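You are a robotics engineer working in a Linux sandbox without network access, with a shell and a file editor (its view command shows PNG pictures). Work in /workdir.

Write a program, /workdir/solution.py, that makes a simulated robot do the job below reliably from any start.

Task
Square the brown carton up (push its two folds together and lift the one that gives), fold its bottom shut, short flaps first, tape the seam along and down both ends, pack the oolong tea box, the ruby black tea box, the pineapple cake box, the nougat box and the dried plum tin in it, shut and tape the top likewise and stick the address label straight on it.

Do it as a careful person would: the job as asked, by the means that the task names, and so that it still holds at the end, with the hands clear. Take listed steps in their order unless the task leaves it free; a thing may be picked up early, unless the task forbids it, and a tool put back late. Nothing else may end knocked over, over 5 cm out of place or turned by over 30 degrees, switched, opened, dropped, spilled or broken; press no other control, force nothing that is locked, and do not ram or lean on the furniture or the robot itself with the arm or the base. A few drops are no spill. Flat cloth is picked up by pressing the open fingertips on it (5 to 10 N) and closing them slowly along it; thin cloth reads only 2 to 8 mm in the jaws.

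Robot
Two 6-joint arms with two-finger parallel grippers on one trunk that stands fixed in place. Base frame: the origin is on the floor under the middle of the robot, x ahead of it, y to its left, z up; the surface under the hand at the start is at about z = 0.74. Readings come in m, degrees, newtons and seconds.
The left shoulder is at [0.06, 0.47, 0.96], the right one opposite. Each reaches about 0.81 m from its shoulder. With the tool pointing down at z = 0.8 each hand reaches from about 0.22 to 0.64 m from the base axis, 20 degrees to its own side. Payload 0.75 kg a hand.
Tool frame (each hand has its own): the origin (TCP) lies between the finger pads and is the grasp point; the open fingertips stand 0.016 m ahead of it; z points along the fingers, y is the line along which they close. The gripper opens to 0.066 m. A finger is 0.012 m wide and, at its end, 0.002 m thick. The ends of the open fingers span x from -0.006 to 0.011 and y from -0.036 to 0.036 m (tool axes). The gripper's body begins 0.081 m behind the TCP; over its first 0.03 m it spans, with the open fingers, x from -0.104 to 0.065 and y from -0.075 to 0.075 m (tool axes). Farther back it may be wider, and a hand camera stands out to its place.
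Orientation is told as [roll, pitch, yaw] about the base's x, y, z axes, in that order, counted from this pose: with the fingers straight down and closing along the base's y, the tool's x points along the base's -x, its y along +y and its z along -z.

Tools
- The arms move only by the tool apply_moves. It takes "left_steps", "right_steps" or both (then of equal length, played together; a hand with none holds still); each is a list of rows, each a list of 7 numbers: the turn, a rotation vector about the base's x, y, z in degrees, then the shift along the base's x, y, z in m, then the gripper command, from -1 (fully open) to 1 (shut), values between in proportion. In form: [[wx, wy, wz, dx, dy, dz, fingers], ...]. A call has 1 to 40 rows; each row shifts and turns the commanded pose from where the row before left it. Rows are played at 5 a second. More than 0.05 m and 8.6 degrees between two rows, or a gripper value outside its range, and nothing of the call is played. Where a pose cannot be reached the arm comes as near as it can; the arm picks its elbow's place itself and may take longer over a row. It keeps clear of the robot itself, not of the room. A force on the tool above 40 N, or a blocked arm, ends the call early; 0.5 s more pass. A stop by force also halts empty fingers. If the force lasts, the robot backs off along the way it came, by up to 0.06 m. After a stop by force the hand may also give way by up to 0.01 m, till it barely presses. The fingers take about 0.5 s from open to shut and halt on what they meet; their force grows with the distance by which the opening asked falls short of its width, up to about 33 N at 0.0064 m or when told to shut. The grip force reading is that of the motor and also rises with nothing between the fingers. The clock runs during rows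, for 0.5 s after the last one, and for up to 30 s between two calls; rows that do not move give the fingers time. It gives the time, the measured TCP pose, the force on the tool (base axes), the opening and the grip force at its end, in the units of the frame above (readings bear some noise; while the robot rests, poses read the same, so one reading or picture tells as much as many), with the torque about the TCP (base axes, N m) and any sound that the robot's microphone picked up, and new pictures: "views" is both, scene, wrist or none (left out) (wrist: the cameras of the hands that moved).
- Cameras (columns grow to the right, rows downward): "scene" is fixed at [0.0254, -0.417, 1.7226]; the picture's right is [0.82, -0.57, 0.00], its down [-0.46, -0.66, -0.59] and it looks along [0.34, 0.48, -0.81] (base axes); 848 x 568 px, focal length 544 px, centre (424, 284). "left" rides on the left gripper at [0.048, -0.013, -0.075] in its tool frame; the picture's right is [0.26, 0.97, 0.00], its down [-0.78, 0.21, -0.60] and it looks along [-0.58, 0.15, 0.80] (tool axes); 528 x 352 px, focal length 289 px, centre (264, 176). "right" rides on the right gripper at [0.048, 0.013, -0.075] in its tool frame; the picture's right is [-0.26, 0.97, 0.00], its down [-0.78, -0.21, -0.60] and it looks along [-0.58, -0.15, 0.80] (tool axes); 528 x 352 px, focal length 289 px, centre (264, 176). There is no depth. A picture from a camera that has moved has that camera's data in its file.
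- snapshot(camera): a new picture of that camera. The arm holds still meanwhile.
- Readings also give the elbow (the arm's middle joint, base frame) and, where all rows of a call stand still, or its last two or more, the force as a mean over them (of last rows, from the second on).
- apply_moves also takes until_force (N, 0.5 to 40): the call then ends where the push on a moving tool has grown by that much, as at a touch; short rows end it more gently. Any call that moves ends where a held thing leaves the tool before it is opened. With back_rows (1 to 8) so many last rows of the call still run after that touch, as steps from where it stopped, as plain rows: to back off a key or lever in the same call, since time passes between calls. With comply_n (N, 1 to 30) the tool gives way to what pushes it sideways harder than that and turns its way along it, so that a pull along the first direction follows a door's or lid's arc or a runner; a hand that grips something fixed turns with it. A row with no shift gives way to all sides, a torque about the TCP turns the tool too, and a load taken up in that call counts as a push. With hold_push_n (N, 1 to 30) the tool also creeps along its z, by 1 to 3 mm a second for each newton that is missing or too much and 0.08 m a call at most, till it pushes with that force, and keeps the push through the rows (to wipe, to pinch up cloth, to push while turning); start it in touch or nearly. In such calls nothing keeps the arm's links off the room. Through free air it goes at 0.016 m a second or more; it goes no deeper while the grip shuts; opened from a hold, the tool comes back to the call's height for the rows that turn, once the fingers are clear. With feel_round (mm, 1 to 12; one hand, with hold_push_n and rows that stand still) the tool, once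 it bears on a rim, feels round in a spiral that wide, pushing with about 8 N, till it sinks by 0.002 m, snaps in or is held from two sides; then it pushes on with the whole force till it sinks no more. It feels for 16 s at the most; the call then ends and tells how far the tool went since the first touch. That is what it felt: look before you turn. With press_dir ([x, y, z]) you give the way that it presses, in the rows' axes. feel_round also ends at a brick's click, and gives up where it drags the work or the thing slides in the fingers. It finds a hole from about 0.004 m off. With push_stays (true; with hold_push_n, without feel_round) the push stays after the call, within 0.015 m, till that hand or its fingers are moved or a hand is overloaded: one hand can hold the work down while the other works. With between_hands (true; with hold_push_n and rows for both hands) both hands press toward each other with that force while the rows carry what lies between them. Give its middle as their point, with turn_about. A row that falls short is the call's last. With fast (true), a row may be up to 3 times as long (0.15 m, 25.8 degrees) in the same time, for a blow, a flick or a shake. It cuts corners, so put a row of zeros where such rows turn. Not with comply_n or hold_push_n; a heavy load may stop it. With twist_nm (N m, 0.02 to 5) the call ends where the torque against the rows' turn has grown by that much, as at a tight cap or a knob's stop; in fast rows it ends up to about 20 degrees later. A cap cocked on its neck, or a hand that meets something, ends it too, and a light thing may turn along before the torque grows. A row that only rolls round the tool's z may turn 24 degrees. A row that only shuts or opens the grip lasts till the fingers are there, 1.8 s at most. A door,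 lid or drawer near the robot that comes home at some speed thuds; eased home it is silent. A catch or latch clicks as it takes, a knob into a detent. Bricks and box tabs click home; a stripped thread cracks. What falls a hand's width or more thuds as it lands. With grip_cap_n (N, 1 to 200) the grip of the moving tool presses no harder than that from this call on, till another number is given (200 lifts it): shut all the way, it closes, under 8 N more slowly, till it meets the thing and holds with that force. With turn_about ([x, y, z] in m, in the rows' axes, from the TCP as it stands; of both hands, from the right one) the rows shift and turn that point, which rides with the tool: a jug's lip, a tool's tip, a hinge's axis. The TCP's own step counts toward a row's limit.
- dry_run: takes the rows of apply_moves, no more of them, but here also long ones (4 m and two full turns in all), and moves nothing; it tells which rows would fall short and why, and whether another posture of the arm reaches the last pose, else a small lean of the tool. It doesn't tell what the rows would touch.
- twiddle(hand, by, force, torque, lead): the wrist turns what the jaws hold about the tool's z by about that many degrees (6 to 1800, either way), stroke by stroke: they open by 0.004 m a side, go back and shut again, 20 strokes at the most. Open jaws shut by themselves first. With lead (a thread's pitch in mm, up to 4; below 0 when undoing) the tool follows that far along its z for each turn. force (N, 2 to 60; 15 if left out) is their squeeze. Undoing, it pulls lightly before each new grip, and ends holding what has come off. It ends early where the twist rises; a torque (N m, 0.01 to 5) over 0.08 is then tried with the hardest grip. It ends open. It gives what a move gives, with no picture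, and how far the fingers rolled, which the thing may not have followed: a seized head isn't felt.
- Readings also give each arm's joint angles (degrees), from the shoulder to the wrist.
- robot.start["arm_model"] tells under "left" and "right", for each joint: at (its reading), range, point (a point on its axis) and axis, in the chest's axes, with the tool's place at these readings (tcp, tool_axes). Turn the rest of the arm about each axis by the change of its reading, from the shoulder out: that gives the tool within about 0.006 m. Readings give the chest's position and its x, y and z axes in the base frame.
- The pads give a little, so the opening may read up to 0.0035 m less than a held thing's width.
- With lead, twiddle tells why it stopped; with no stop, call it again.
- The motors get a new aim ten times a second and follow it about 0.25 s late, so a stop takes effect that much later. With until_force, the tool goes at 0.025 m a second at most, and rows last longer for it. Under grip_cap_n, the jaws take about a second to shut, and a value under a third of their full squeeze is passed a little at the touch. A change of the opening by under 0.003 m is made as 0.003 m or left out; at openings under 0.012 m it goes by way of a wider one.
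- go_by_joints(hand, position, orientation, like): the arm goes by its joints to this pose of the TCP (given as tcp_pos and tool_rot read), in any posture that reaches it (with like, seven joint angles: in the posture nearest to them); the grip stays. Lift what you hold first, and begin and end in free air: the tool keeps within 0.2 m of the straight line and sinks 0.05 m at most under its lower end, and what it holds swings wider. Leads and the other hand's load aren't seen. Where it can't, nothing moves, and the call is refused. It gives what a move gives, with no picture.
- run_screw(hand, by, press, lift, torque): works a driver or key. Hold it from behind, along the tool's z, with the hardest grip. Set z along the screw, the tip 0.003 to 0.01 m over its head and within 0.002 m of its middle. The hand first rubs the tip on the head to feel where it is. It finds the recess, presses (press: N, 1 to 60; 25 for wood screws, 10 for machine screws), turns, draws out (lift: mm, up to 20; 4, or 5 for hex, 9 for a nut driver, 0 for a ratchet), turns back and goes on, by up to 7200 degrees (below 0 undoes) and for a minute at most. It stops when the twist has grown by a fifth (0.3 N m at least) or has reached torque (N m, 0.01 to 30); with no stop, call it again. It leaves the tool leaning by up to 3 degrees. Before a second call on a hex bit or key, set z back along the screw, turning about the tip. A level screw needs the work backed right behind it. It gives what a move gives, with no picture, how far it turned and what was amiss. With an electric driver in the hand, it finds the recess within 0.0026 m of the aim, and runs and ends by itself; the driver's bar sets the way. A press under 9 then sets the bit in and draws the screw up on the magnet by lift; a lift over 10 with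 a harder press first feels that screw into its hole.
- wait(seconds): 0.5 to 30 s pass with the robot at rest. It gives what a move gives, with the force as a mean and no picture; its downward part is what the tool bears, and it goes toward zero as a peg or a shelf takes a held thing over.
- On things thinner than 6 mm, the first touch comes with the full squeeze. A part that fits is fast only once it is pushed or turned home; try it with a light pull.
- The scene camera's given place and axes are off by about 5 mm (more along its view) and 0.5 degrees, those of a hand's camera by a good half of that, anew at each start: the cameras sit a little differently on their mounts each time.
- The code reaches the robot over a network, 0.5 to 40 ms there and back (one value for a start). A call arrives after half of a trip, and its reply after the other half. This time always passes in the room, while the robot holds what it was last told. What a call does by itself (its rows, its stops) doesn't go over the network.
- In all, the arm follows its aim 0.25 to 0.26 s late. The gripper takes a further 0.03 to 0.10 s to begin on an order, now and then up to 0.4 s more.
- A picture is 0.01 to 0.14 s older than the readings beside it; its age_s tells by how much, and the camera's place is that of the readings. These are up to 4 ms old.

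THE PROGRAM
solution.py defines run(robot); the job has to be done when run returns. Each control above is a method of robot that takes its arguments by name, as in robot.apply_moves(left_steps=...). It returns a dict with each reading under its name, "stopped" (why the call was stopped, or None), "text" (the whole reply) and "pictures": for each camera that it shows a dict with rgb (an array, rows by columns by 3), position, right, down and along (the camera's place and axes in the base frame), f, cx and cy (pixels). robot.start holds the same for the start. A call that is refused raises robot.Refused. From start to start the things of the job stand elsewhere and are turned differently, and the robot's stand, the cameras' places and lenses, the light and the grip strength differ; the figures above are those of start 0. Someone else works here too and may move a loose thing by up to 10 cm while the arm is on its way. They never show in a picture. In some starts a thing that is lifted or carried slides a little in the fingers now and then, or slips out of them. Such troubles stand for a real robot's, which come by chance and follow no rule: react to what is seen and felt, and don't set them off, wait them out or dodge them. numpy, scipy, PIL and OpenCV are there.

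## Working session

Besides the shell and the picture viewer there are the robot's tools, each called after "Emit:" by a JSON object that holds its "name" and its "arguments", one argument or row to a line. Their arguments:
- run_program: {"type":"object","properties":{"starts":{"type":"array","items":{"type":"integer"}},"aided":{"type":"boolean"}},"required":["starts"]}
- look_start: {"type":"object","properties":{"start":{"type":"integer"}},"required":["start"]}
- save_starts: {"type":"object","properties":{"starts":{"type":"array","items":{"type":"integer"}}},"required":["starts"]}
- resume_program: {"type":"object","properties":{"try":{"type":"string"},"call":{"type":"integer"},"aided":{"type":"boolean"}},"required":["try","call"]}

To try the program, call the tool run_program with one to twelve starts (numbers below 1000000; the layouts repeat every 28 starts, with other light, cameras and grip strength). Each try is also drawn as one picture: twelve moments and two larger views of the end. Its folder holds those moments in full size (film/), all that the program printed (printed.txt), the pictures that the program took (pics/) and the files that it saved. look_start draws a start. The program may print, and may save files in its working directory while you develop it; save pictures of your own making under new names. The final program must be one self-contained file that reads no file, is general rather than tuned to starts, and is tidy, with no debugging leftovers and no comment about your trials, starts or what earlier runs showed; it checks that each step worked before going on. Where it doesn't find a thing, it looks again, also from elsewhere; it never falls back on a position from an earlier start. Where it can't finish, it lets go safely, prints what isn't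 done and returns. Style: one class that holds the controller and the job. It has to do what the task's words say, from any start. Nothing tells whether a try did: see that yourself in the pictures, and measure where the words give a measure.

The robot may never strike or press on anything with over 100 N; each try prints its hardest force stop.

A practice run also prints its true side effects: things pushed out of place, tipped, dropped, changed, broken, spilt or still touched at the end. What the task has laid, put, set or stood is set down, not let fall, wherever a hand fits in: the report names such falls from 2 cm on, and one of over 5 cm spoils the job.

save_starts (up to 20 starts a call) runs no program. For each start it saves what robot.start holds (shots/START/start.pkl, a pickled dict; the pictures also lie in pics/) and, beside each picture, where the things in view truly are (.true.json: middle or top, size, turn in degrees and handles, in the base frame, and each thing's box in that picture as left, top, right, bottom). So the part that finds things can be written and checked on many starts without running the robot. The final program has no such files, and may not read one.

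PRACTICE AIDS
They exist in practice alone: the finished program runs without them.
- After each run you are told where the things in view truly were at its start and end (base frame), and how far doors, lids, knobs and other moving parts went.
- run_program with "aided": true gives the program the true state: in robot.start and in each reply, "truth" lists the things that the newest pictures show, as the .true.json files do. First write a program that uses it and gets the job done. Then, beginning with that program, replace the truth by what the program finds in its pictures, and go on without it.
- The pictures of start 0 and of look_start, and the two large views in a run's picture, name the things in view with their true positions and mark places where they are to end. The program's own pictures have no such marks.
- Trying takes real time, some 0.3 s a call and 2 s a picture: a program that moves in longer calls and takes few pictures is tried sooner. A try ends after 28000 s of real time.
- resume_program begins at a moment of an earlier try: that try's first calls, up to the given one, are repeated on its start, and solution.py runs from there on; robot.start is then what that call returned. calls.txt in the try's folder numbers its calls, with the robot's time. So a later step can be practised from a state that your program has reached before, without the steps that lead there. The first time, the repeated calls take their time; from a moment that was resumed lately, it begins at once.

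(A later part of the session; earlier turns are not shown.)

```bash
cd /workdir && ls && ls runs | tail -15 && cat build.sh && cat src/a_head.py
```

```text
build.sh
crop.py
dev
last.sh
mont.py
pics
runs
shots
show.sh
solution.py
src
start0
v
037_start0
038_start0
039_start0
040_start0
041_start0
042_start0
043_start0
044_start0
045_start0
046_start0
047_start0
048_start0
049_start0
050_start0
051_start0
#!/bin/bash
cd /workdir; cat $(ls src/*.py | sort) > dev/built.py
"""Erects a flat carton, tapes its bottom, packs it, tapes its top and labels it."""
import re

import cv2
import numpy as np
from scipy.optimize import least_squares
from scipy.spatial.transform import Rotation

HANDS = ("left", "right")
SIDE = {"left": 1, "right": -1}
X, Y, Z = np.eye(3)
TABLE = 0.74

# Arm: link lengths, joint ranges, and the lag of its soft joints (degrees).
UPPER_ARM = np.array([0.06, 0.0, 0.3])
FOREARM = 0.3
HAND = 0.1998
STRETCH = 0.597
LOW = np.array([-175.0, -104, 2, -175, -105, -175])
HIGH = np.array([175.0, 70, 178, 175, 126, 175])
FRICTION = np.array([0.22, 0.43, 0.50, 0.32, 0.25, 0.27])
FRICTION_PER_NM = np.array([0, 0.085, 0, 0, 0, 0])
SAG_PER_NM = np.array([0, 0.17, 0.09, 0.53, 0.47, 0])
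OPEN = 0.066


class Trouble(Exception):
    """A step did not work out."""


def vec(*values):
    return np.array(values, float)


def unit(v):
    v = np.asarray(v, float)
    return v / np.linalg.norm(v, axis=-1, keepdims=True)


def sin(degrees):
    return np.sin(np.radians(degrees))


def cos(degrees):
    return np.cos(np.radians(degrees))


def wrap(degrees, period=360):
    return (degrees + period / 2) % period - period / 2


def pose(position=(0, 0, 0), axes=None):
    T = np.eye(4)
    T[:3, 3] = position
    if axes is not None:
        T[:3, :3] = axes
    return T


def shift(x=0.0, y=0.0, z=0.0):
    return pose((x, y, z))


def turn(axis, degrees):
    x, y, z = axis
    K = np.array([[0, -z, y], [z, 0, -x], [-y, x, 0]])
    return pose(axes=np.eye(3) + sin(degrees) * K + (1 - cos(degrees)) * K @ K)


def turn_about(point, axis, degrees):
    return pose(point) @ turn(axis, degrees) @ pose(-np.asarray(point))


def inverse(T):
    return pose(-T[:3, :3].T @ T[:3, 3], T[:3, :3].T)


def apply(T, points):
    return np.asarray(points, float) @ T[:3, :3].T + T[:3, 3]


def yaw_of(T):
    return np.degrees(np.arctan2(T[1, 0], T[0, 0]))


def difference(A, B):
    """Turn (rotation vector, degrees) and shift that lead from pose A to pose B."""
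    rotation = Rotation.from_matrix(B[:3, :3] @ A[:3, :3].T).as_rotvec(degrees=True)
    return np.r_[rotation, B[:3, 3] - A[:3, 3]]


def advanced(A, step):
    return pose(A[:3, 3] + step[3:], Rotation.from_rotvec(step[:3], degrees=True).as_matrix() @ A[:3, :3])


def tool(point, along, camera, depth=0.0):
    """Hand pose with the fingers pointing `along`, the camera's side toward `camera`,
    and the point `depth` ahead of the TCP at `point`."""
    z = unit(along)
    y = unit(np.cross(z, camera))
    return pose(np.asarray(point) - depth * z, np.column_stack([np.cross(y, z), y, z]))


def tip(point, along, camera, press=None):
    """Hand pose with the fingers' end at `point`, or with its leading edge there when moving along `press`."""
    T = tool(point, along, camera, 0.016) @ shift(x=-0.0025)
    return T if press is None else pose(-0.0085 * abs(T[:3, 0] @ press) * press) @ T


DOWN = tool((0, 0, 0), -Z, -X)


def links(hand, q):
    """TCP pose, and each joint's axis and a point on it."""
    shoulder = shift(0.06, 0.47 * SIDE[hand], 0.96) @ turn(Z, q[0])
    elbow = shoulder @ turn(Y, q[1]) @ pose(UPPER_ARM) @ turn(Y, q[2])
    wrist = elbow @ shift(z=FOREARM) @ turn(Z, q[3])
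    tcp = wrist @ turn(Y, q[4]) @ turn(Z, q[5]) @ shift(z=HAND)
    axes = np.array([Z, shoulder[:3, 1], shoulder[:3, 1], elbow[:3, 2], wrist[:3, 1], tcp[:3, 2]])
    return tcp, axes, np.array([T[:3, 3] for T in (shoulder, shoulder, elbow, wrist, wrist, wrist)])


def forward(hand, q):
    return links(hand, q)[0]


def postures(hand, T):
    """The two wrist postures for a TCP pose, and how much nearer it is than full stretch."""
    w = T[:3, 3] - HAND * T[:3, 2] - (0.06, 0.47 * SIDE[hand], 0.96)
    upper = np.linalg.norm(UPPER_ARM)
    crank = np.degrees(np.arctan2(UPPER_ARM[0], UPPER_ARM[2]))
    bend = np.degrees(np.arccos(np.clip((w @ w - upper ** 2 - FOREARM ** 2) / (2 * upper * FOREARM), -1, 1)))
    lift = np.degrees(np.arctan2(np.hypot(w[0], w[1]), w[2])
                      - np.arctan2(FOREARM * sin(bend), upper + FOREARM * cos(bend)))
    arm = [np.degrees(np.arctan2(w[1], w[0])), lift - crank, bend + crank]
    M = inverse(turn(Z, arm[0]) @ turn(Y, lift + bend)) @ T
    a, b, c = np.degrees([np.arctan2(M[1, 2], M[0, 2]), np.arccos(np.clip(M[2, 2], -1, 1)),
                          np.arctan2(M[2, 1], -M[2, 0])])
    return [vec(*arm, a, b, c), vec(*arm, wrap(a + 180), -b, wrap(c + 180))], STRETCH - np.linalg.norm(w)


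def follow(hand, q, path):
    """Joint angles along closely spaced poses, and the least room that the joints keep (degrees)."""
    angles, room = [], 90.0
    for T in path:
        options, slack = postures(hand, T)
        q = min((q + wrap(o - q) for o in options), key=lambda o: np.abs(o - q).sum())
        room = min(room, (q - LOW).min(), (HIGH - q).min(), slack * 1000)
        angles.append(q)
    return angles, room


def subdivide(start, goals, step=0.02, angle=5.0):
    path = []
    for goal in goals:
        d = difference(start, goal)
        n = int(max(np.linalg.norm(d[:3]) / angle, np.linalg.norm(d[3:]) / step)) + 1
        path += [advanced(start, d * k / n) for k in range(1, n + 1)]
        start = goal
    return path


def gravity_torques(hand, q):
    tcp, axes, points = links(hand, q)
    masses = [(1, (points[1] + points[2]) / 2, 0.8), (2, (points[2] + points[3]) / 2, 0.8),
              (4, apply(tcp, (0, 0, -0.16)), 0.4), (5, apply(tcp, (-0.012, 0, -0.105)), 0.6)]
    return sum((np.cross(at - points, -9.8 * kg * Z) * axes).sum(1) * (np.arange(6) <= last)
               for last, at, kg in masses)
```

```bash
cd /workdir && cat src/c_ctl.py && cat dev/dev.py
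```

```text
class Job:
    """The controller and the job. Poses are true ones; the joints' zero errors are taken out here."""

    def __init__(self, robot):
        self.robot = robot
        self.reading = robot.start
        self.zero = {hand: np.zeros(6) for hand in HANDS}
        self.trim = {hand: np.zeros(6) for hand in HANDS}
        self.heading = {hand: np.zeros(6) for hand in HANDS}
        self.opening = {hand: OPEN for hand in HANDS}
        self.sent = {hand: self.read_pose(hand) for hand in HANDS}
        self.plan = {hand: self.joints(hand) for hand in HANDS}

    # ------------------------------------------------------------------ motion

    def call(self, name, **arguments):
        reply = getattr(self.robot, name)(**arguments)
        if "time_s" in reply:
            self.reading = reply
        return reply

    @staticmethod
    def joint_signs(hand):
        return vec(-1, 1, 1, -1, 1, -1) if hand == "left" else np.ones(6)

    def read_pose(self, hand):
        rotation = Rotation.from_euler("xyz", self.reading[hand + "_tool_rot"], degrees=True)
        return pose(self.reading[hand + "_tcp_pos"], rotation.as_matrix() @ DOWN[:3, :3])

    def joints(self, hand):
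        rough = np.delete(self.reading[hand + "_joint angles"], 2) * self.joint_signs(hand)
        fine = follow(hand, rough, [self.read_pose(hand)])[0][0]
        return (fine if np.abs(fine - rough).max() < 1 else rough) + self.zero[hand]

    def where(self, hand):
        return forward(hand, self.joints(hand))

    def aim(self, hand):
        return forward(hand, self.plan[hand])

    def width(self, hand):
        return self.reading[hand + "_gripper_width"]

    def command(self, hand, q, previous):
        """The pose to ask for so that the soft, rubbing joints come to rest at the angles q."""
        moving = np.abs(q - previous) > 0.01
        self.heading[hand] = np.where(moving, np.sign(q - previous), self.heading[hand])
        torque = gravity_torques(hand, q)
        lead = self.heading[hand] * (FRICTION + FRICTION_PER_NM * np.abs(torque)) - SAG_PER_NM * torque
        return forward(hand, q - self.zero[hand] + lead + self.trim[hand])

    def move(self, left=None, right=None, speed=0.12, spin=30.0, dwell=0, **options):
        """Takes the hands through their poses in step. Returns why it stopped, or None."""
        goals = {hand: [g] if isinstance(g, np.ndarray) else list(g)
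                 for hand, g in zip(HANDS, (left, right)) if g is not None}
        paths = {hand: [self.aim(hand)] for hand in goals}
        for leg in range(max(map(len, goals.values()))):
            starts = {hand: path[-1] for hand, path in paths.items()}
            steps = {hand: difference(starts[hand], g[min(leg, len(g) - 1)]) for hand, g in goals.items()}
            seconds = max(max(np.linalg.norm(s[:3]) / spin, np.linalg.norm(s[3:]) / speed) for s in steps.values())
            n = int(5 * seconds) + 1
            for hand, path in paths.items():
                path += [advanced(starts[hand], steps[hand] * k / n) for k in range(1, n + 1)]
        angles = {}
        for hand, path in paths.items():
            angles[hand], room = follow(hand, self.plan[hand], path[1:])
            if room < -3:
                raise Trouble(f"the {hand} hand cannot reach")
            angles[hand] += angles[hand][-1:] * dwell
        return self.play(angles, **options)

    def play(self, angles, **options):
        """Plays joint angles as rows, splitting what is too long for one row."""
        marks = {hand: [(self.sent[hand], self.plan[hand])] for hand in angles}
        for row in zip(*angles.values()):
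            row = dict(zip(angles, row))
            starts = {hand: marks[hand][-1] for hand in row}
            steps = {hand: difference(starts[hand][0], self.command(hand, q, starts[hand][1]))
                     for hand, q in row.items()}
            n = 1 + int(max(max(np.linalg.norm(s[:3]) / 8.4, np.linalg.norm(s[3:]) / 0.049) for s in steps.values()))
            for hand, q in row.items():
                marks[hand] += [(advanced(starts[hand][0], steps[hand] * k / n), q) for k in range(1, n + 1)]
        for first in range(0, len(next(iter(marks.values()))) - 1, 40):
            parts = {hand: m[first:first + 41] for hand, m in marks.items()}
            rows = {hand + "_steps": [[*difference(a[0], b[0]).tolist(), 1 - 2 * self.opening[hand] / OPEN]
                                      for a, b in zip(part, part[1:])] for hand, part in parts.items()}
            reply = self.call("apply_moves", **rows, **options)
            short = [hand for hand in parts if f"{hand} hand out of reach" in reply["text"]]
            for hand, part in parts.items():
                self.sent[hand], self.plan[hand] = part[-1]
                if reply["stopped"] or hand in short:
                    self.rejoin(hand, [mark[0] for mark in part], reply["stopped"] or "")
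            if reply["stopped"] or short:
                return reply["stopped"] or "out of reach"
        return None

    def rejoin(self, hand, commands, why):
        """After a call that ended early, takes up the pose that the robot now holds as its command."""
        self.plan[hand] = self.joints(hand)
        self.sent[hand] = self.read_pose(hand)
        row = re.search(r"row (\d+)", why)
        if row and "row's line" in why:
            last = min(int(row.group(1)), len(commands) - 1)
            line = subdivide(commands[max(last - 3, 0)], commands[max(last - 2, 1):last + 1], 0.0005)
            self.sent[hand] = min(line, key=lambda T: np.linalg.norm(T[:3, 3] - self.sent[hand][:3, 3]))

    def settle(self, *hands, within=0.002):
        """Trims the commands until hands in free air rest where they are meant to."""
        for _ in range(3):
            off = [hand for hand in hands if np.linalg.norm(difference(self.where(hand), self.aim(hand))[3:]) > within]
            if not off:
                return
            for hand in off:
                error = np.clip(self.plan[hand] - self.joints(hand), -2, 2)
                lagging = (error * self.heading[hand] >= 0) | (np.abs(error) < 0.1)
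                self.trim[hand] = self.trim[hand] + np.where(lagging, error, 0.5 * error)
                self.heading[hand] = np.where(lagging, self.heading[hand], np.sign(error))
            self.play({hand: [self.plan[hand]] for hand in off})

    def jaws(self, left=None, right=None, **options):
        openings = {hand: o for hand, o in zip(HANDS, (left, right)) if o is not None}
        self.opening.update(openings)
        self.play({hand: [self.plan[hand]] * 3 for hand in openings}, **options)

    def swing(self, hand, q):
        """Goes by the joints to the angles q."""
        self.trim[hand] = np.zeros(6)
        goal = self.command(hand, q, self.plan[hand])
        euler = Rotation.from_matrix(goal[:3, :3] @ DOWN[:3, :3].T).as_euler("xyz", degrees=True)
        self.call("go_by_joints", hand=hand, position=goal[:3, 3].tolist(), orientation=euler.tolist(),
                  like=np.insert(q * self.joint_signs(hand), 2, 0).tolist())
        self.sent[hand], self.plan[hand] = goal, q

import sys,os,pickle,time
sys.path.insert(0,'/workdir/dev')
from built import *
from PIL import Image
np.set_printoptions(precision=4,suppress=True,linewidth=200)
_out=[]
def log(*a):
    if not _out: _out.append(open('out.txt','w'))
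    _out[0].write(' '.join(map(str,a))+'\n');_out[0].flush()
def I(a): return '('+','.join(str(int(round(x))) for x in a)+')'
FAKE=bool(os.environ.get('FAKE'))
GUN='red tape gun';GC=vec(-.1415,.0505,0);GH=vec(-.2346,.0323,0)
class Dev(Job):
    def __init__(s,robot,state=None):
        s.n=0;s.k=0;s.truth={};s.say=None;s.verbose=True
        super().__init__(robot)
        if state:
            d=pickle.load(open(state if state[0]=='/' else f'/workdir/runs/{state}.pkl','rb'));s.__dict__.update(d['job']);s.k=0
        s.lg=open('log.txt','w');s.note(robot.start)
    def note(s,r):
        if r.get('truth'): s.truth={**s.truth,**{t['name']:t for t in r['truth']}};s.fresh={t['name'] for t in r['truth']}
    def save(s,name):
        j={k:v for k,v in s.__dict__.items() if k not in('robot','lg','reading','told')}
        pickle.dump(dict(job=j,n=s.n,r={k:v for k,v in s.reading.items() if k!='pictures'},truth=s.truth),open(f'st_{name}.pkl','wb'));log('SAVED',name,'call',s.n)
    def call(s,name,**kw):
        r=super().call(name,**kw);s.n+=1;s.note(r)
        s.lg.write(f'--- {s.n} {name} { {k:v for k,v in kw.items() if "steps" not in k} }\n{r["text"]}\n');s.lg.flush()
        ex=[l for l in r['text'].split('\n') if 'stopped' in l or 'out of reach' in l or 'sound' in l or 'heard' in l]
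        if ex: log(f'  [{s.n}] !!',' | '.join(ex).replace("the force on the tool changed by as much as was asked; the commanded pose now lies on the row's line, as far along as the tool got",'TOUCH')[:220])
        return r
    def st(s,tag='',hands=HANDS):
        o=f'[{s.n}] {s.reading["time_s"]:.0f}s {tag} '
        for h in hands:
            d=difference(s.aim(h),s.where(h));o+=f"{h[0]}:{I(s.where(h)[:3,3]*1000)} "+(f"q{I(s.plan[h])} m{follow(h,s.plan[h],[s.aim(h)])[1]:.0f} " if FAKE else f"e{I(d[3:]*1000)} r{I(d[:3])} F{I(s.reading[h+'_force'])} w{s.width(h)*1000:.0f} ")
        log(o)
    def go(s,tag=None,**kw):
        r=s.move(**kw)
        if tag is not None: s.st(tag,[h for h in HANDS if kw.get(h) is not None])
        return r
    def pic(s,cam,name=''):
        r=s.call('snapshot',camera=cam);p=r['pictures'][cam];s.k+=1;name=f'p{s.k:02d}_{name}_{cam}'
        Image.fromarray(p['rgb']).save(name+'.png')
        pickle.dump(dict(pic=p,r={k:v for k,v in s.reading.items() if k!='pictures'},truth=r.get('truth'),zero=s.zero),open(name+'.pkl','wb'))
        return p
    def see(s,tag='',pic=False,cam='scene'):
        s.pic(cam) if pic else s.call('snapshot',camera=cam)
        if FAKE: return
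        o='';old=s.__dict__.setdefault('told',{})
        for n,t in sorted(s.truth.items()):
            if n not in s.fresh or n==GUN or 'inside' in n: continue
            if 'now' in t:
                if abs(t['now']-old.get(n,90 if 'wall' in n else 0))>1.5: o+=f"{''.join(w[0] for w in n.replace('back','K').split()[2:])}={t['now']:.0f} ";old[n]=t['now']
            elif 'centre' in t:
                v=vec(*t['centre'],t['yaw']/1000,t.get('tilt',0)/1000)
                if n not in old and n!='brown carton': old[n]=v
                if np.abs(v-old.get(n,0)).max()>.0015: o+=f"{n.split()[-2] if 'box' in n else n.split()[-1]}{I(v*1000)} ";old[n]=v
        o+=s.gunsay() if getattr(s,'armed',0) else ''
        if o: log('     ',tag,o)
    def box(s):
        """frame at the table under the standing carton's middle; x toward its back wall"""
        t=s.truth['brown carton'];B=turn(Z,t['yaw']+90);c=vec(*t['centre'])+.0768*B[:3,0]
        return shift(c[0],c[1],0)@B
    def gunpose(s,h='right'):
        t=s.truth[GUN];c=vec(*t['centre']);hd=vec(*t['handles'][0]);T=s.where(h)
        G0=(T@s.gin)[:3,:3] if getattr(s,'gin',None) is not None else np.column_stack([T[:3,2],T[:3,1],-T[:3,0]])
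        vr=lambda w:Rotation.from_rotvec(w,degrees=True).as_matrix()
        def f(w):
            G=vr(w)@G0;e=wrap(np.degrees(np.arctan2(G[1,0],G[0,0]))-t['yaw'])
            return np.r_[(G@(GC-GH)-(c-hd))/.0005,(np.degrees(np.arccos(np.clip(G[2,2],-1,1)))-t['tilt'])/.4,e*np.hypot(G[0,0],G[1,0])/.4*(abs(G[2,0])<.9),w/8]
        G=vr(least_squares(f,np.zeros(3)).x)@G0;G=pose((c-G@GC+hd-G@GH)/2,G);s.gin=inverse(T)@G
        return G
    def gunsay(s):
        if FAKE or GUN not in s.fresh: return 'no gun'
        G=s.gunpose();Gi=s.gin;B=getattr(s,'B',np.eye(4));L=inverse(B)@G
        return f"GUN {I(L[:3,3]*1000)} phi={np.degrees(np.arctan2(-L[2,0],L[1,0])):.0f} bank={np.degrees(np.arcsin(L[2,2])):.0f} skew={np.degrees(np.arcsin(-L[1,2])):.0f} | b={np.degrees(np.arctan2(-Gi[0,0],Gi[2,0])):.0f} p={np.degrees(np.arcsin(Gi[1,0])):.1f} in{I(Gi[:3,3]*1000)}"
    def reach(s,h,goal,then=(),tag='reach'):
        if follow(h,s.plan[h],subdivide(s.aim(h),[goal,*then]))[1]>5: return s.go(tag,**{h:goal})
        q=max(postures(h,goal)[0],key=lambda q:follow(h,q,subdivide(goal,[goal,*then]))[1]);s.swing(h,q);s.st(tag+' by joints',[h])
def gunframe(p,phi):
    """gun pose in a carton frame for travel toward -y"""
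    return pose(p,np.column_stack([vec(0,cos(phi),-sin(phi)),vec(0,sin(phi),cos(phi)),X]))

def upright(b):
    t=b.truth['brown carton inside'];return shift(*t['top'][:2],0)@turn(Z,wrap(t['yaw']+90,180))
```

```bash
cd /workdir && cat dev/steps.py && cat solution.py && cat dev/fake.py && cat show.sh
```

```text
from dev import *
L=.1135
def turnover(b,goal):
    W=.02;b.opening.update(left=W,right=W)
    def grab(h,C,a,gap):
        s=SIDE[h]
        T=turn(Z,42*s)@tip((0,0,0),(0,-s,0),Z)
        T=pose(-T[:3,1]*(W/2+.002)*np.sign(T[1,1]*-s))@T
        return C@turn(Y,50+a)@shift(y=s*(L+gap))@T
    B=b.box();pen=.010
    for z0,z1,B1 in((.848,.8185,B),(.8185,.8105,goal)):
        C=B@shift(z=z0);D=B1@shift(z=z1-.002);d=difference(B,B1)
        P={h:[grab(h,C,0,-pen)]+[grab(h,advanced(B,d*a/90)@shift(z=.895),a,-pen) for a in range(0,91,10)]+[grab(h,D,90,-pen)] for h in HANDS}
        if z0>.84:
            for h in HANDS: b.reach(h,shift(z=.08)@grab(h,C,0,.04),[grab(h,C,0,.025)]+P[h])
        b.go(**{h:grab(h,C,0,.02) for h in HANDS});b.settle(*HANDS)
        b.go('squeeze',**{h:P[h][0] for h in HANDS},speed=.03)
        b.go('turn',**{h:P[h][1:] for h in HANDS},speed=.06,spin=25);b.see()
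        b.go(**{h:[grab(h,D,90,.02)] for h in HANDS},speed=.05)
        if z0>.84: b.go(**{h:[grab(h,B@shift(z=.85),a,.025) for a in range(90,-1,-15)] for h in HANDS})
    b.go('up',**{h:[shift(z=.16)@grab(h,D,90,.04)] for h in HANDS});b.see()
def splay(b,B):
    Hh=.845
    b.opening.update(left=OPEN,right=OPEN)
    short=lambda h,d,z:B@tip((0,SIDE[h]*(.11-d),Hh+z),(0,-SIDE[h]*cos(62),-sin(62)),-Z)
    for h in HANDS: b.reach(h,short(h,.035,.13),[short(h,-.052,-.025)])
    path=((.03,.058),(-.02,.05),(-.045,.025),(-.052,-.012))
    b.go('short',**{h:[short(h,d,z) for d,z in path] for h in HANDS},speed=.06,dwell=8);b.see()
    b.go('up',**{h:[short(h,-.055,.04),short(h,-.055,.11)] for h in HANDS});b.see()
    lng=lambda h,d,z:B@tip((SIDE[h]*(.075-d),SIDE[h]*.005,Hh+z),(0,-SIDE[h]*cos(45),-sin(45)),-Z)
    b.opening.update(left=0,right=0)
    b.go('over',**{h:lng(h,.03,.11) for h in HANDS})
    b.go('long',**{h:[lng(h,d,z) for d,z in path] for h in HANDS},speed=.06,dwell=8);b.see()
    b.go('up',**{h:[lng(h,-.055,.04),lng(h,-.055,.11),shift(0,SIDE[h]*.2,0)@lng(h,0.075,.15)] for h in HANDS});b.see()
GOODS=[('oolong tea box',.038,.043,-.050),('ruby black tea box',.038,.043,.050),('pineapple cake box',.034,-.042,-.069),('nougat box',.034,-.042,.005),('dried plum tin',.038,-.040,.074)]
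def pack(b,B0,caps):
    for (name,h,x,y),cap in zip(GOODS,caps):
        B=B0 if FAKE else upright(b);t=b.truth[name];c=vec(*t['centre']);A=pose(c)@turn(Z,wrap(t['yaw']+90,180))
        lean=17*min(1,abs(y)/.05+.4);side=1 if y>.02 else -1
        held=pose((0,0,h/2-.006))@turn(Y,-lean)@DOWN
        pick=A@held
        yh=np.clip(y,-.035,.052);tilt=-17*np.sign(x)
        def at(x1,y,z): return B@shift(x1,y,.7475+z)@turn_about((-.026*np.sign(x),0,0),Y,tilt)@shift(z=h/2)@turn(Z,90*side)@held
        route=[shift(z=.16)@pick,at(0,yh,.15),at(x*.5,yh,.05),at(x,y,.02),at(x,y,-.001)]
        b.opening['left']=OPEN
        b.reach('left',shift(z=.15)@pick,[pick]+route);b.see()
        b.go(left=shift(z=.035)@pick);b.settle('left')
        b.go('down',left=pick,speed=.06)
        b.jaws(left=0,grip_cap_n=cap);b.st('grip',['left']);log(b.reading['left_grasp_force'])
        b.go(left=route[0]);b.see()
        b.go('carry',left=route[1],spin=35);b.see()
        b.go('in',left=route[2:],speed=.06);b.see()
        b.jaws(left=b.width('left')+.009);b.see()
        b.go('out',left=[at(x,y,.03),at(x*.5,yh,.06),at(0,yh,.15)],speed=.08);b.see()
    b.go('away',left=shift(0,.2,.03)@b.aim('left'));b.see(pic=True)
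def bearing(azimuth,pitch): return vec(cos(azimuth)*cos(pitch),sin(azimuth)*cos(pitch),-sin(pitch))
def hold_pose(B,H,n=0,z=0,az=0): return B@tip((n,.06,H+z),bearing(-90-az,28),-Z)
def close(b,B,H,start,pic=True):
    S=H-.006
    def short(h,d,z,lean):
        s=SIDE[h];return B@tip((0,s*(.11-d),S+z),bearing(-90*s,90-lean),-X)
    first=[(-.085,.02,45),(-.045,.032,45)] if start<-30 else [(-.04,.05,30)]
    path=first+[(-.01,.052,30),(.03,.052,22),(.04,.025,22),(.04,-.012,22),(.036,-.04,22)]
    P={h:[short(h,*p) for p in path] for h in HANDS}
    b.opening.update(left=0,right=0)
    for h in HANDS: b.reach(h,shift(z=.10)@P[h][0],P[h])
    b.go('out',**{h:P[h][0] for h in HANDS});b.settle(*HANDS)
    b.go('short',**{h:P[h][1:] for h in HANDS},speed=.06,dwell=5);b.see()
    wedge=lambda y,z:B@tip((.035,y,S+z),bearing(-90,85),-X)
    b.go('rise',left=[short('left',.04,0,22),short('left',.04,.06,15)],right=[short('right',.04,-.012,30),short('right',.04,-.012,48)]);b.see()
    b.opening['left']=OPEN
    b.go('above',left=wedge(.018,.065))
    b.go('wedge',left=[wedge(.018,-.016),wedge(0,-.02)],speed=.05);b.see(pic=pic)
    def arc(t,r=.052,off=.007): return .0768-r*sin(t)+off*cos(t),H-.0025+r*cos(t)+off*sin(t)
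    def front(t,r=.05,off=.006,dz=0):
        n,z=arc(t,r,off);return B@tip((-n,-.06,z+dz),bearing(70,30),-Z)@turn(Z,ROLL)@shift(y=.011)
    b.go('leave',right=[short('right',0,.03,50),short('right',-.04,.07,50)]);b.see()
    P=[front(t) for t in np.arange(start-10,76,15)]+[front(90,off=-.005)]
    out=B@shift(x=-.03,y=-.09)@inverse(B)@P[0];b.opening['right']=.02
    b.reach('right',shift(z=.08)@out,[out]+P)
    b.go('front',right=[out,B@shift(x=-.03)@inverse(B)@P[0]]);b.see()
    b.go('front',right=P[:-3],speed=.05);b.see(pic=pic)
    b.go('flat',right=P[-3:],speed=.05);b.see(pic=pic)
    b.go('unwedge',left=wedge(0,.11));b.see()
    W=.04;b.opening['left']=W
    def back(t,r=.052,off=.006):
        n,z=arc(t,r,off);return hold_pose(B,0,n+W/2+.003,z,18 if t<70 else 9*(t<85))
    P=[back(t) for t in np.arange(start-10,76,15)]+[back(90,off=.003)]
    out=B@shift(x=.02,y=.02)@inverse(B)@P[0]
    b.reach('left',shift(z=.11)@out,[out]+P)
    b.go('back',left=out);b.see()
    b.go('back',left=P[:-3],speed=.05);b.see(pic=pic)
    b.go('back',left=P[-3:],speed=.05);b.see()
    b.go('slide',left=[hold_pose(B,H,0,.001),hold_pose(B,H,0,-.004)],speed=.05);b.see(pic=pic)
    b.go('free',right=[front(90,dz=.03),B@shift(y=-.15)@inverse(B)@front(90,dz=.1)]);b.see(pic=pic)
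ROLL=45

def boxnow(b,H,fake):
    if FAKE: return fake
    t=b.truth['brown carton'];B=turn(Z,t['yaw']+90);c=vec(*t['centre'])+.0768*B[:3,0]*(1 if H>.9 else -1)
    return shift(c[0],c[1],0)@B
def slip(g,p):
    w=g[:3,2];p0=np.degrees(np.arcsin(g[1,0]));a=turn(w,1)@g
    return turn(w,(p-p0)*np.sign(a[1,0]-g[1,0]))@g
def beta_of(g): return np.degrees(np.arctan2(-g[0,0],g[2,0]))
def take_gun(b):
    t=b.truth[GUN];home=pose(t['centre'])@turn(Z,t['yaw'])@pose(-GC);b.home=home
    pick=home@pose(GH+(.01,0,0))@turn(Y,-48)@DOWN
    b.opening['right']=OPEN
    b.reach('right',shift(-.03,0,.11)@pick,[pick,shift(.1,0,.25)@pick])
    b.go(right=shift(-.02,0,.03)@pick);b.settle('right')
    b.go('down',right=pick,speed=.05);b.jaws(right=0,grip_cap_n=200);b.st('grip',['right'])
    g=inverse(pick)@home;b.gin=g;b.armed=1
    nose=(0.008,0,-.029)
    def lay(bank,be,dz=0): return shift(z=dz)@home@turn_about(nose,Y,90-bank)@inverse(turn(Y,42-be)@g)
    b.go('raise',right=[lay(k,k-48) for k in(75,60,45,32)]+[lay(32,-16,.05)],speed=.08);
    if FAKE: b.gin=turn(Y,58)@g
    b.see()
    be=beta_of(b.gin)
    if be>-23: b.go('tilt',right=b.aim('right')@turn(Y,-(be+26)),spin=15)
    if FAKE: b.gin=turn(Y,68)@g
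    b.see()
def put_gun(b):
    g=b.gin;be=beta_of(g);nose=(0.008,0,-.029);home=b.home
    def lay(bank,be1,dz=0): return shift(z=dz)@home@turn_about(nose,Y,90-bank)@inverse(turn(Y,be-be1)@slip(g,0))
    b.go('hang',right=[lay(25,be,.06)]);b.see()
    b.go('lay',right=[lay(25+65*k,be+(42-be)*k,.002) for k in(0,.25,.5,.75,1)],speed=.07);b.see()
    b.jaws(right=OPEN);b.go('off',right=[shift(-.02,0,.10)@b.aim('right')],speed=.08);b.armed=0;b.see()
def tape(b,B,H,place,back):
    R=.012;b.B=B
    g0=slip(b.gin,0)
    G=lambda y,z,phi,p:b.B@gunframe((0,y,z),phi)@inverse(slip(g0,p))
    b.go('over',right=[G(-.2,H+.06,70,0),G(.005,H+.04,50,0)]);b.see()
    g0=slip(b.gin,0)
    b.go('tack',right=[G(.005,H+.025,50,0),G(.005,H+R-.015,50,0),G(-.085,H+R-.015,50,0)],speed=.04);b.see()
    b.go('snap',right=[G(-.09,H+.03,50,0),G(-.23,H+.06,50,0)],speed=.06);b.see()
    b.go('lift',left=shift(z=.07)@b.aim('left'),speed=.05);b.see(pic=True)
    push=lambda B,y,z:B@tip((0,y,H+z),bearing(-90,35),-Z)
    b.opening['left']=OPEN
    b.go('behind',left=[push(B,L+.03,.05),push(B,L+.025,-.05)],right=shift(y=-.06)@b.aim('right'))
    b.go('push',left=[push(B,L+.006,-.05),push(place,L+.004,-.05)],speed=.05);b.see()
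    b.go('off',left=[push(place,L+.025,-.05),push(place,L+.04,.06)]);b.see(pic=True)
    B=b.B=boxnow(b,H,place)
    hold=lambda z:B@tip((-.055,.06,z),bearing(-35,35),-Z)@turn(Z,HROLL)@shift(y=.011*np.sign(HROLL))
    b.opening['left']=.02
    b.reach('left',hold(H+.05),[hold(H)]);b.go('hold',left=hold(H-.009),speed=.03);b.see();b.save('hold')
    b.go('over',right=[G(0,H+.05,45,0),G(L+.035,H+.04,45,0)]);b.see();g0=slip(b.gin,0)
    b.go('over',right=[G(L+.032,H,50,0),G(L+.03,H-.037,68,0)]);b.see(pic=True)
    b.go('in',right=G(L+R-.012,H-.037,82,6.5),speed=.02,spin=5);b.see()
    b.go('up',right=G(L+R-.012,H-.005,72,6.5),speed=.02);b.see()
    b.go('corner',right=[G(L+R-.008,H+.008,60,6.5),G(L-.005,H+R+.002,50,6.5),G(L-.012,H+R-.01,50,6.5)],speed=.02,spin=15);b.see()
    b.go('top',right=[G(0,H+R-.011,45,6.5),G(-L-.01,H+R-.011,35,6.5)],speed=.04);b.see(pic=True)
    b.go('corner',right=[G(-L-R-.012,H+R-.011,35,6.5),G(-L-R-.008,H-.012,35,6.5)],speed=.03);b.see()
    b.go('wall',right=[G(-L-R+.004,H-.012,35,6.5),G(-L-R+.012,H-.015,35,-6.5)],speed=.02,spin=6);b.see()
    b.go('down',right=G(-L-R+.012,H-.045,35,-6.5),speed=.02);b.see(pic=True)
    b.go('cut',right=G(-L-R+.010,H-.045,58,-6.5),spin=10);b.see()
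    b.go('back',right=G(-L-R+.0,H-.045,40,-6.5),spin=15)
    b.go('lift',left=[shift(-.03,.05,.06)@b.aim('left'),shift(-.03,.3,.12)@b.aim('left')])
    b.go('push',right=G(-L-R+back,H-.045,40,-6.5),speed=.05);b.see()
    b.go('away',right=[G(-L-R+back-.04,H-.045,40,-6.5),G(-L-R+back-.06,H+.04,50,0)],speed=.08);b.see(pic=True)
HROLL=45
import sys; sys.path.insert(0,'/workdir/dev')
from steps import *
def run(robot):
    b=Dev(robot,'049_start0/st_packed');b.see();H=.845
    B=upright(b);close(b,B,H,-55,pic=False);b.save('closed')
    B=boxnow(b,H,B);take_gun(b);b.save('armed')
    tape(b,B,H,shift(B[0,3],-.145,0),.14);b.save('taped');put_gun(b);b.save('home')
"""offline stand-in: python3 dev/fake.py RUN CALL  (follows rows exactly, reports joint limits)"""
import sys,os,glob,pickle,copy
sys.path.insert(0,'/workdir/dev');sys.path.insert(0,'/workdir')
os.environ['FAKE']='1'
import lib
from lib import *
class Fake:
    class Refused(Exception): pass
    def __init__(s,r,truth):
        s.r=dict(r);s.truth=truth;s.q={h:joints(r,h) for h in HANDS};s.P={h:[np.array(r[h+'_tcp_pos']),rpy(r[h+'_tool_rot'])] for h in HANDS};s.start=s.out()
    def out(s,text=''):
        r=dict(s.r);r.update(text=text,stopped=None,truth=s.truth,pictures={c:dict(rgb=np.zeros((4,4,3),np.uint8)) for c in('scene','left','right')})
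        for h in HANDS:
            r[h+'_tcp_pos']=list(s.P[h][0]);r[h+'_tool_rot']=list(torpy(s.P[h][1]));q=s.q[h]*(V(-1,1,1,-1,1,-1) if h=='left' else 1);r[h+'_joint angles']=list(np.insert(q,2,0));r[h+'_force']=[0,0,0]
        return r
    def apply_moves(s,left_steps=None,right_steps=None,**k):
        t=''
        for h,rows in(('left',left_steps),('right',right_steps)):
            if not rows: continue
            mg=999;dm=0
            for w in rows:
                s.P[h]=[s.P[h][0]+w[3:6],vr(w[:3])@s.P[h][1]];q,m,d=ik(h,*s.P[h],s.q[h]);s.q[h]=q;mg=min(mg,m);dm=max(dm,d)
            t+=f'{h[0]}q{I(s.q[h])} m{mg:.0f} d{dm:.3f} '
        return s.out('')
    def go_by_joints(s,hand,position,orientation,like=None):
        s.P[hand]=[np.array(position),rpy(orientation)];s.q[hand]=ik(hand,*s.P[hand],joints({hand+'_joint angles':like},hand) if like else s.q[hand])[0];return s.out()
    def snapshot(s,**k): return s.out()
    def wait(s,**k): return s.out()
if __name__=='__main__':
    d=glob.glob(f'/workdir/runs/{sys.argv[1]}*')[0];n=int(sys.argv[2])
    st=[x for x in (pickle.load(open(f,'rb')) for f in glob.glob(d+'/st_*.pkl')) if x['n']==n and 'r' in x]
    if st: r,truth=st[0]['r'],list(st[0]['truth'].values())
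    else:
        r=[x for x in pickle.load(open(d+'/hist.pkl','rb')) if x['n']<=n][-1]['r']
        truth=[x for x in (pickle.load(open(f,'rb')) for f in sorted(glob.glob(d+'/p[0-9]*scene.pkl'))) if x['r']['time_s']<=r['time_s']+1][-1]['truth']
    os.makedirs('/tmp/fk',exist_ok=True);os.chdir('/tmp/fk');open('out.txt','w').close()
    import solution
    try: solution.run(Fake(r,truth))
    except Exception:
        import traceback;traceback.print_exc(limit=-4)
    sys.stdout.write(''.join(l for l in open('out.txt') if not l.startswith(('    ','C('))))
#!/bin/bash
# show.sh x0 y0 x1 y1 cols width : log + cropped montage of newest run's scene pictures
cd /workdir; d=$(ls -d runs/* | tail -1); echo $d; cut -c1-${CW:-250} $d/out.txt; tail -${PT:-4} $d/printed.txt
python3 - "$@" <<P
import sys,glob
from PIL import Image,ImageDraw
x0,y0,x1,y1,cols,w=map(int,sys.argv[1:7]);fs=sorted(glob.glob('$d/p[0-9]*.png'));h=w*(y1-y0)//(x1-x0)
M=Image.new('RGB',(w*cols,h*max(1,-(-len(fs)//cols))))
for i,f in enumerate(fs):
    im=Image.open(f);im=im.crop((x0,y0,x1,y1)).resize((w,h),Image.LANCZOS) if 'scene' in f else im.resize((w,min(h,w*2//3)),Image.LANCZOS)
    ImageDraw.Draw(im).text((3,3),f.split('/')[-1],fill=(255,255,0));M.paste(im,(w*(i%cols),h*(i//cols)))
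M.save('v/m.png')
P
```

```bash
cd /workdir && python3 dev/fake.py 049_start0 419 2>&1 | tail -40; grep -n "by joints\|reach" runs/042_start0/out.txt runs/043_start0/out.txt | head; cat runs/034_start0/solution.py | head -40
```

```text
Traceback (most recent call last):
  File "/workdir/solution.py", line 7, in run
    tape(b,B,H,shift(B[0,3],-.145,0),.14);b.save('taped');put_gun(b);b.save('home')
    ~~~~^^^^^^^^^^^^^^^^^^^^^^^^^^^^^^^^^
  File "/workdir/dev/steps.py", line 135, in tape
    b.go('tack',right=[G(.005,H+.025,50,0),G(.005,H+R-.015,50,0),G(-.085,H+R-.015,50,0)],speed=.04);b.see()
    ~~~~^^^^^^^^^^^^^^^^^^^^^^^^^^^^^^^^^^^^^^^^^^^^^^^^^^^^^^^^^^^^^^^^^^^^^^^^^^^^^^^^^^^^^^^^^^^
  File "/workdir/dev/dev.py", line 37, in go
    r=s.move(**kw)
  File "/workdir/dev/built.py", line 238, in move
    raise Trouble(f"the {hand} hand cannot reach")
built.Trouble: the right hand cannot reach
[421] 672s reach l:(355,246,964) q(-15,-3,123,-52,61,15) m55 
[422] 672s reach by joints r:(334,-161,970) q(32,0,120,55,46,-1) m58 
[423] 672s out l:(352,248,858) q(-15,11,130,-65,50,36) m48 r:(335,-162,870) q(32,13,127,75,38,-28) m51 
[427] 672s short l:(349,129,806) q(-43,25,109,-30,35,-18) m45 r:(343,-36,816) q(52,33,94,21,37,39) m37 
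[429] 672s rise l:(352,123,928) q(-46,16,98,-13,56,-38) m54 r:(341,-39,839) q(46,28,110,86,30,-27) m42 
[431] 672s above l:(386,71,921) q(-51,32,70,-3,74,-48) m38 
[432] 672s wedge l:(387,51,836) q(-52,41,72,-4,64,-49) m29 
[434] 672s leave r:(338,-119,933) q(36,10,121,74,39,-19) m57 
[436] 672s reach by joints r:(170,-106,964) q(77,-12,147,30,-16,21) m31 
[437] 672s front r:(173,-11,880) q(81,16,132,22,-30,32) m46 
[439] 672s front r:(283,-15,909) q(62,15,125,-15,-21,56) m53 
[441] 672s flat r:(306,-16,862) q(59,25,123,-17,-29,56) m45 
[443] 672s unwedge l:(384,55,988) q(-52,34,58,-3,84,-50) m36 
[445] 672s reach l:(518,142,982) q(-19,44,57,-62,86,101) m26 
[446] 672s back l:(519,141,868) q(-19,53,63,-64,79,114) m17 
[448] 672s back l:(419,117,913) q(-24,35,92,-69,70,122) m35 
[450] 672s back l:(394,113,871) q(-28,30,113,-92,53,137) m38 
[452] 672s slide l:(348,111,856) q(-31,26,123,-100,51,145) m30 
[454] 672s free r:(296,-171,974) q(39,-12,144,-72,-26,100) m34 
SAVED closed call 455
[456] 672s reach r:(379,-236,883) q(50,5,138,83,-29,-53) m40 
[461] 672s down r:(409,-238,771) q(46,30,134,48,-36,-16) m40 
[462] 672s grip r:(409,-238,771) q(46,30,134,48,-36,-16) m40 
[463] 672s raise r:(539,-216,1027) q(34,12,98,142,-30,-129) m33 
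[465] 672s tilt r:(534,-214,1020) q(36,11,106,110,-23,-97) m59 
SAVED armed call 466
[467] 672s over r:(337,-66,1084) q(57,-3,102,172,-35,-107) m3 
runs/042_start0/out.txt:29:[257] 417s reach by joints l:(317,-81,977) e(0,-1,-1) r(0,0,0) F(-1,6,0) w0 
runs/043_start0/out.txt:19:[310] 496s reach l:(393,159,953) e(0,1,-2) r(0,0,0) F(1,-1,2) w66 
runs/043_start0/out.txt:20:[311] 501s reach r:(399,-190,959) e(0,-1,5) r(0,0,0) F(0,1,2) w66 
import sys; sys.path.insert(0,'/workdir/dev')
from lib import *
def run(robot):
    b=Bot(robot,'/workdir/runs/031_start0/st_front.pkl');b.see()
    c,n,e=boxpose(b);H=.916
    b.rel('right',[0,-.08,.06],say='back')
    hd=V(.408,-.241,.769);R=Rz(3)@Ry(-48)@R0
    b.go(right=[(V(.38,-.30,.98),Rx(30)@Ry(-20)@R0,-1),(hd+V(-0.03,0,0.10),R)])
    b.go(right=(hd+V(0,0,-0.001),R),v=0.015,say='down')
    b.grip('right',1,say='grip')
    b.go(right=(hd+V(0,-.02,0.15),R),v=0.015,say='lift')
    b.go(right=(V(.42,-.34,1.10),Ry(-20)@R0),hold=3,say='hang');b.see();print(gunsay(b))
    def pinchl(t,out=0,r=.054):
        Rr=rot(-e,t);R=Rr@frame(-e*np.cos(.35)-Z*np.sin(.35),x=-Z)
        return c+n*.0768+Z*(H+.004)+Rr@(Z*r)+e*.092-R[:,2]*out,R
    p,R=pinchl(0,.08)
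    reach(b,'left',(p+Z*.06,R),[pinchl(0),pinchl(40),pinchl(82)],g=-1)
    b.go(left=pinchl(0,.07));b.pic('left');b.go(left=pinchl(0),v=.015,say='in');b.pic('left');b.grip('left',1,hold=3,say='grip');b.see()
    c=V(.40,-.06,0);n=V(1,0,0);e=V(0,1,0)
    b.go(left=pinchl(0),v=.015,w=3,say='drag');b.see();b.pic('scene')
    for t in (30,60,82):
        b.go(left=pinchl(t),w=4,hold=1,say=f't{t}');b.see()
    b.pic('scene');b.call('wait',seconds=2)
    b.go(left=pinchl(42),w=6);b.grip('left',0.2);b.go(left=pinchl(42,.07),v=.02,say='off');b.see()
    b.pic('scene');print(parts(b));b.save('long')
```

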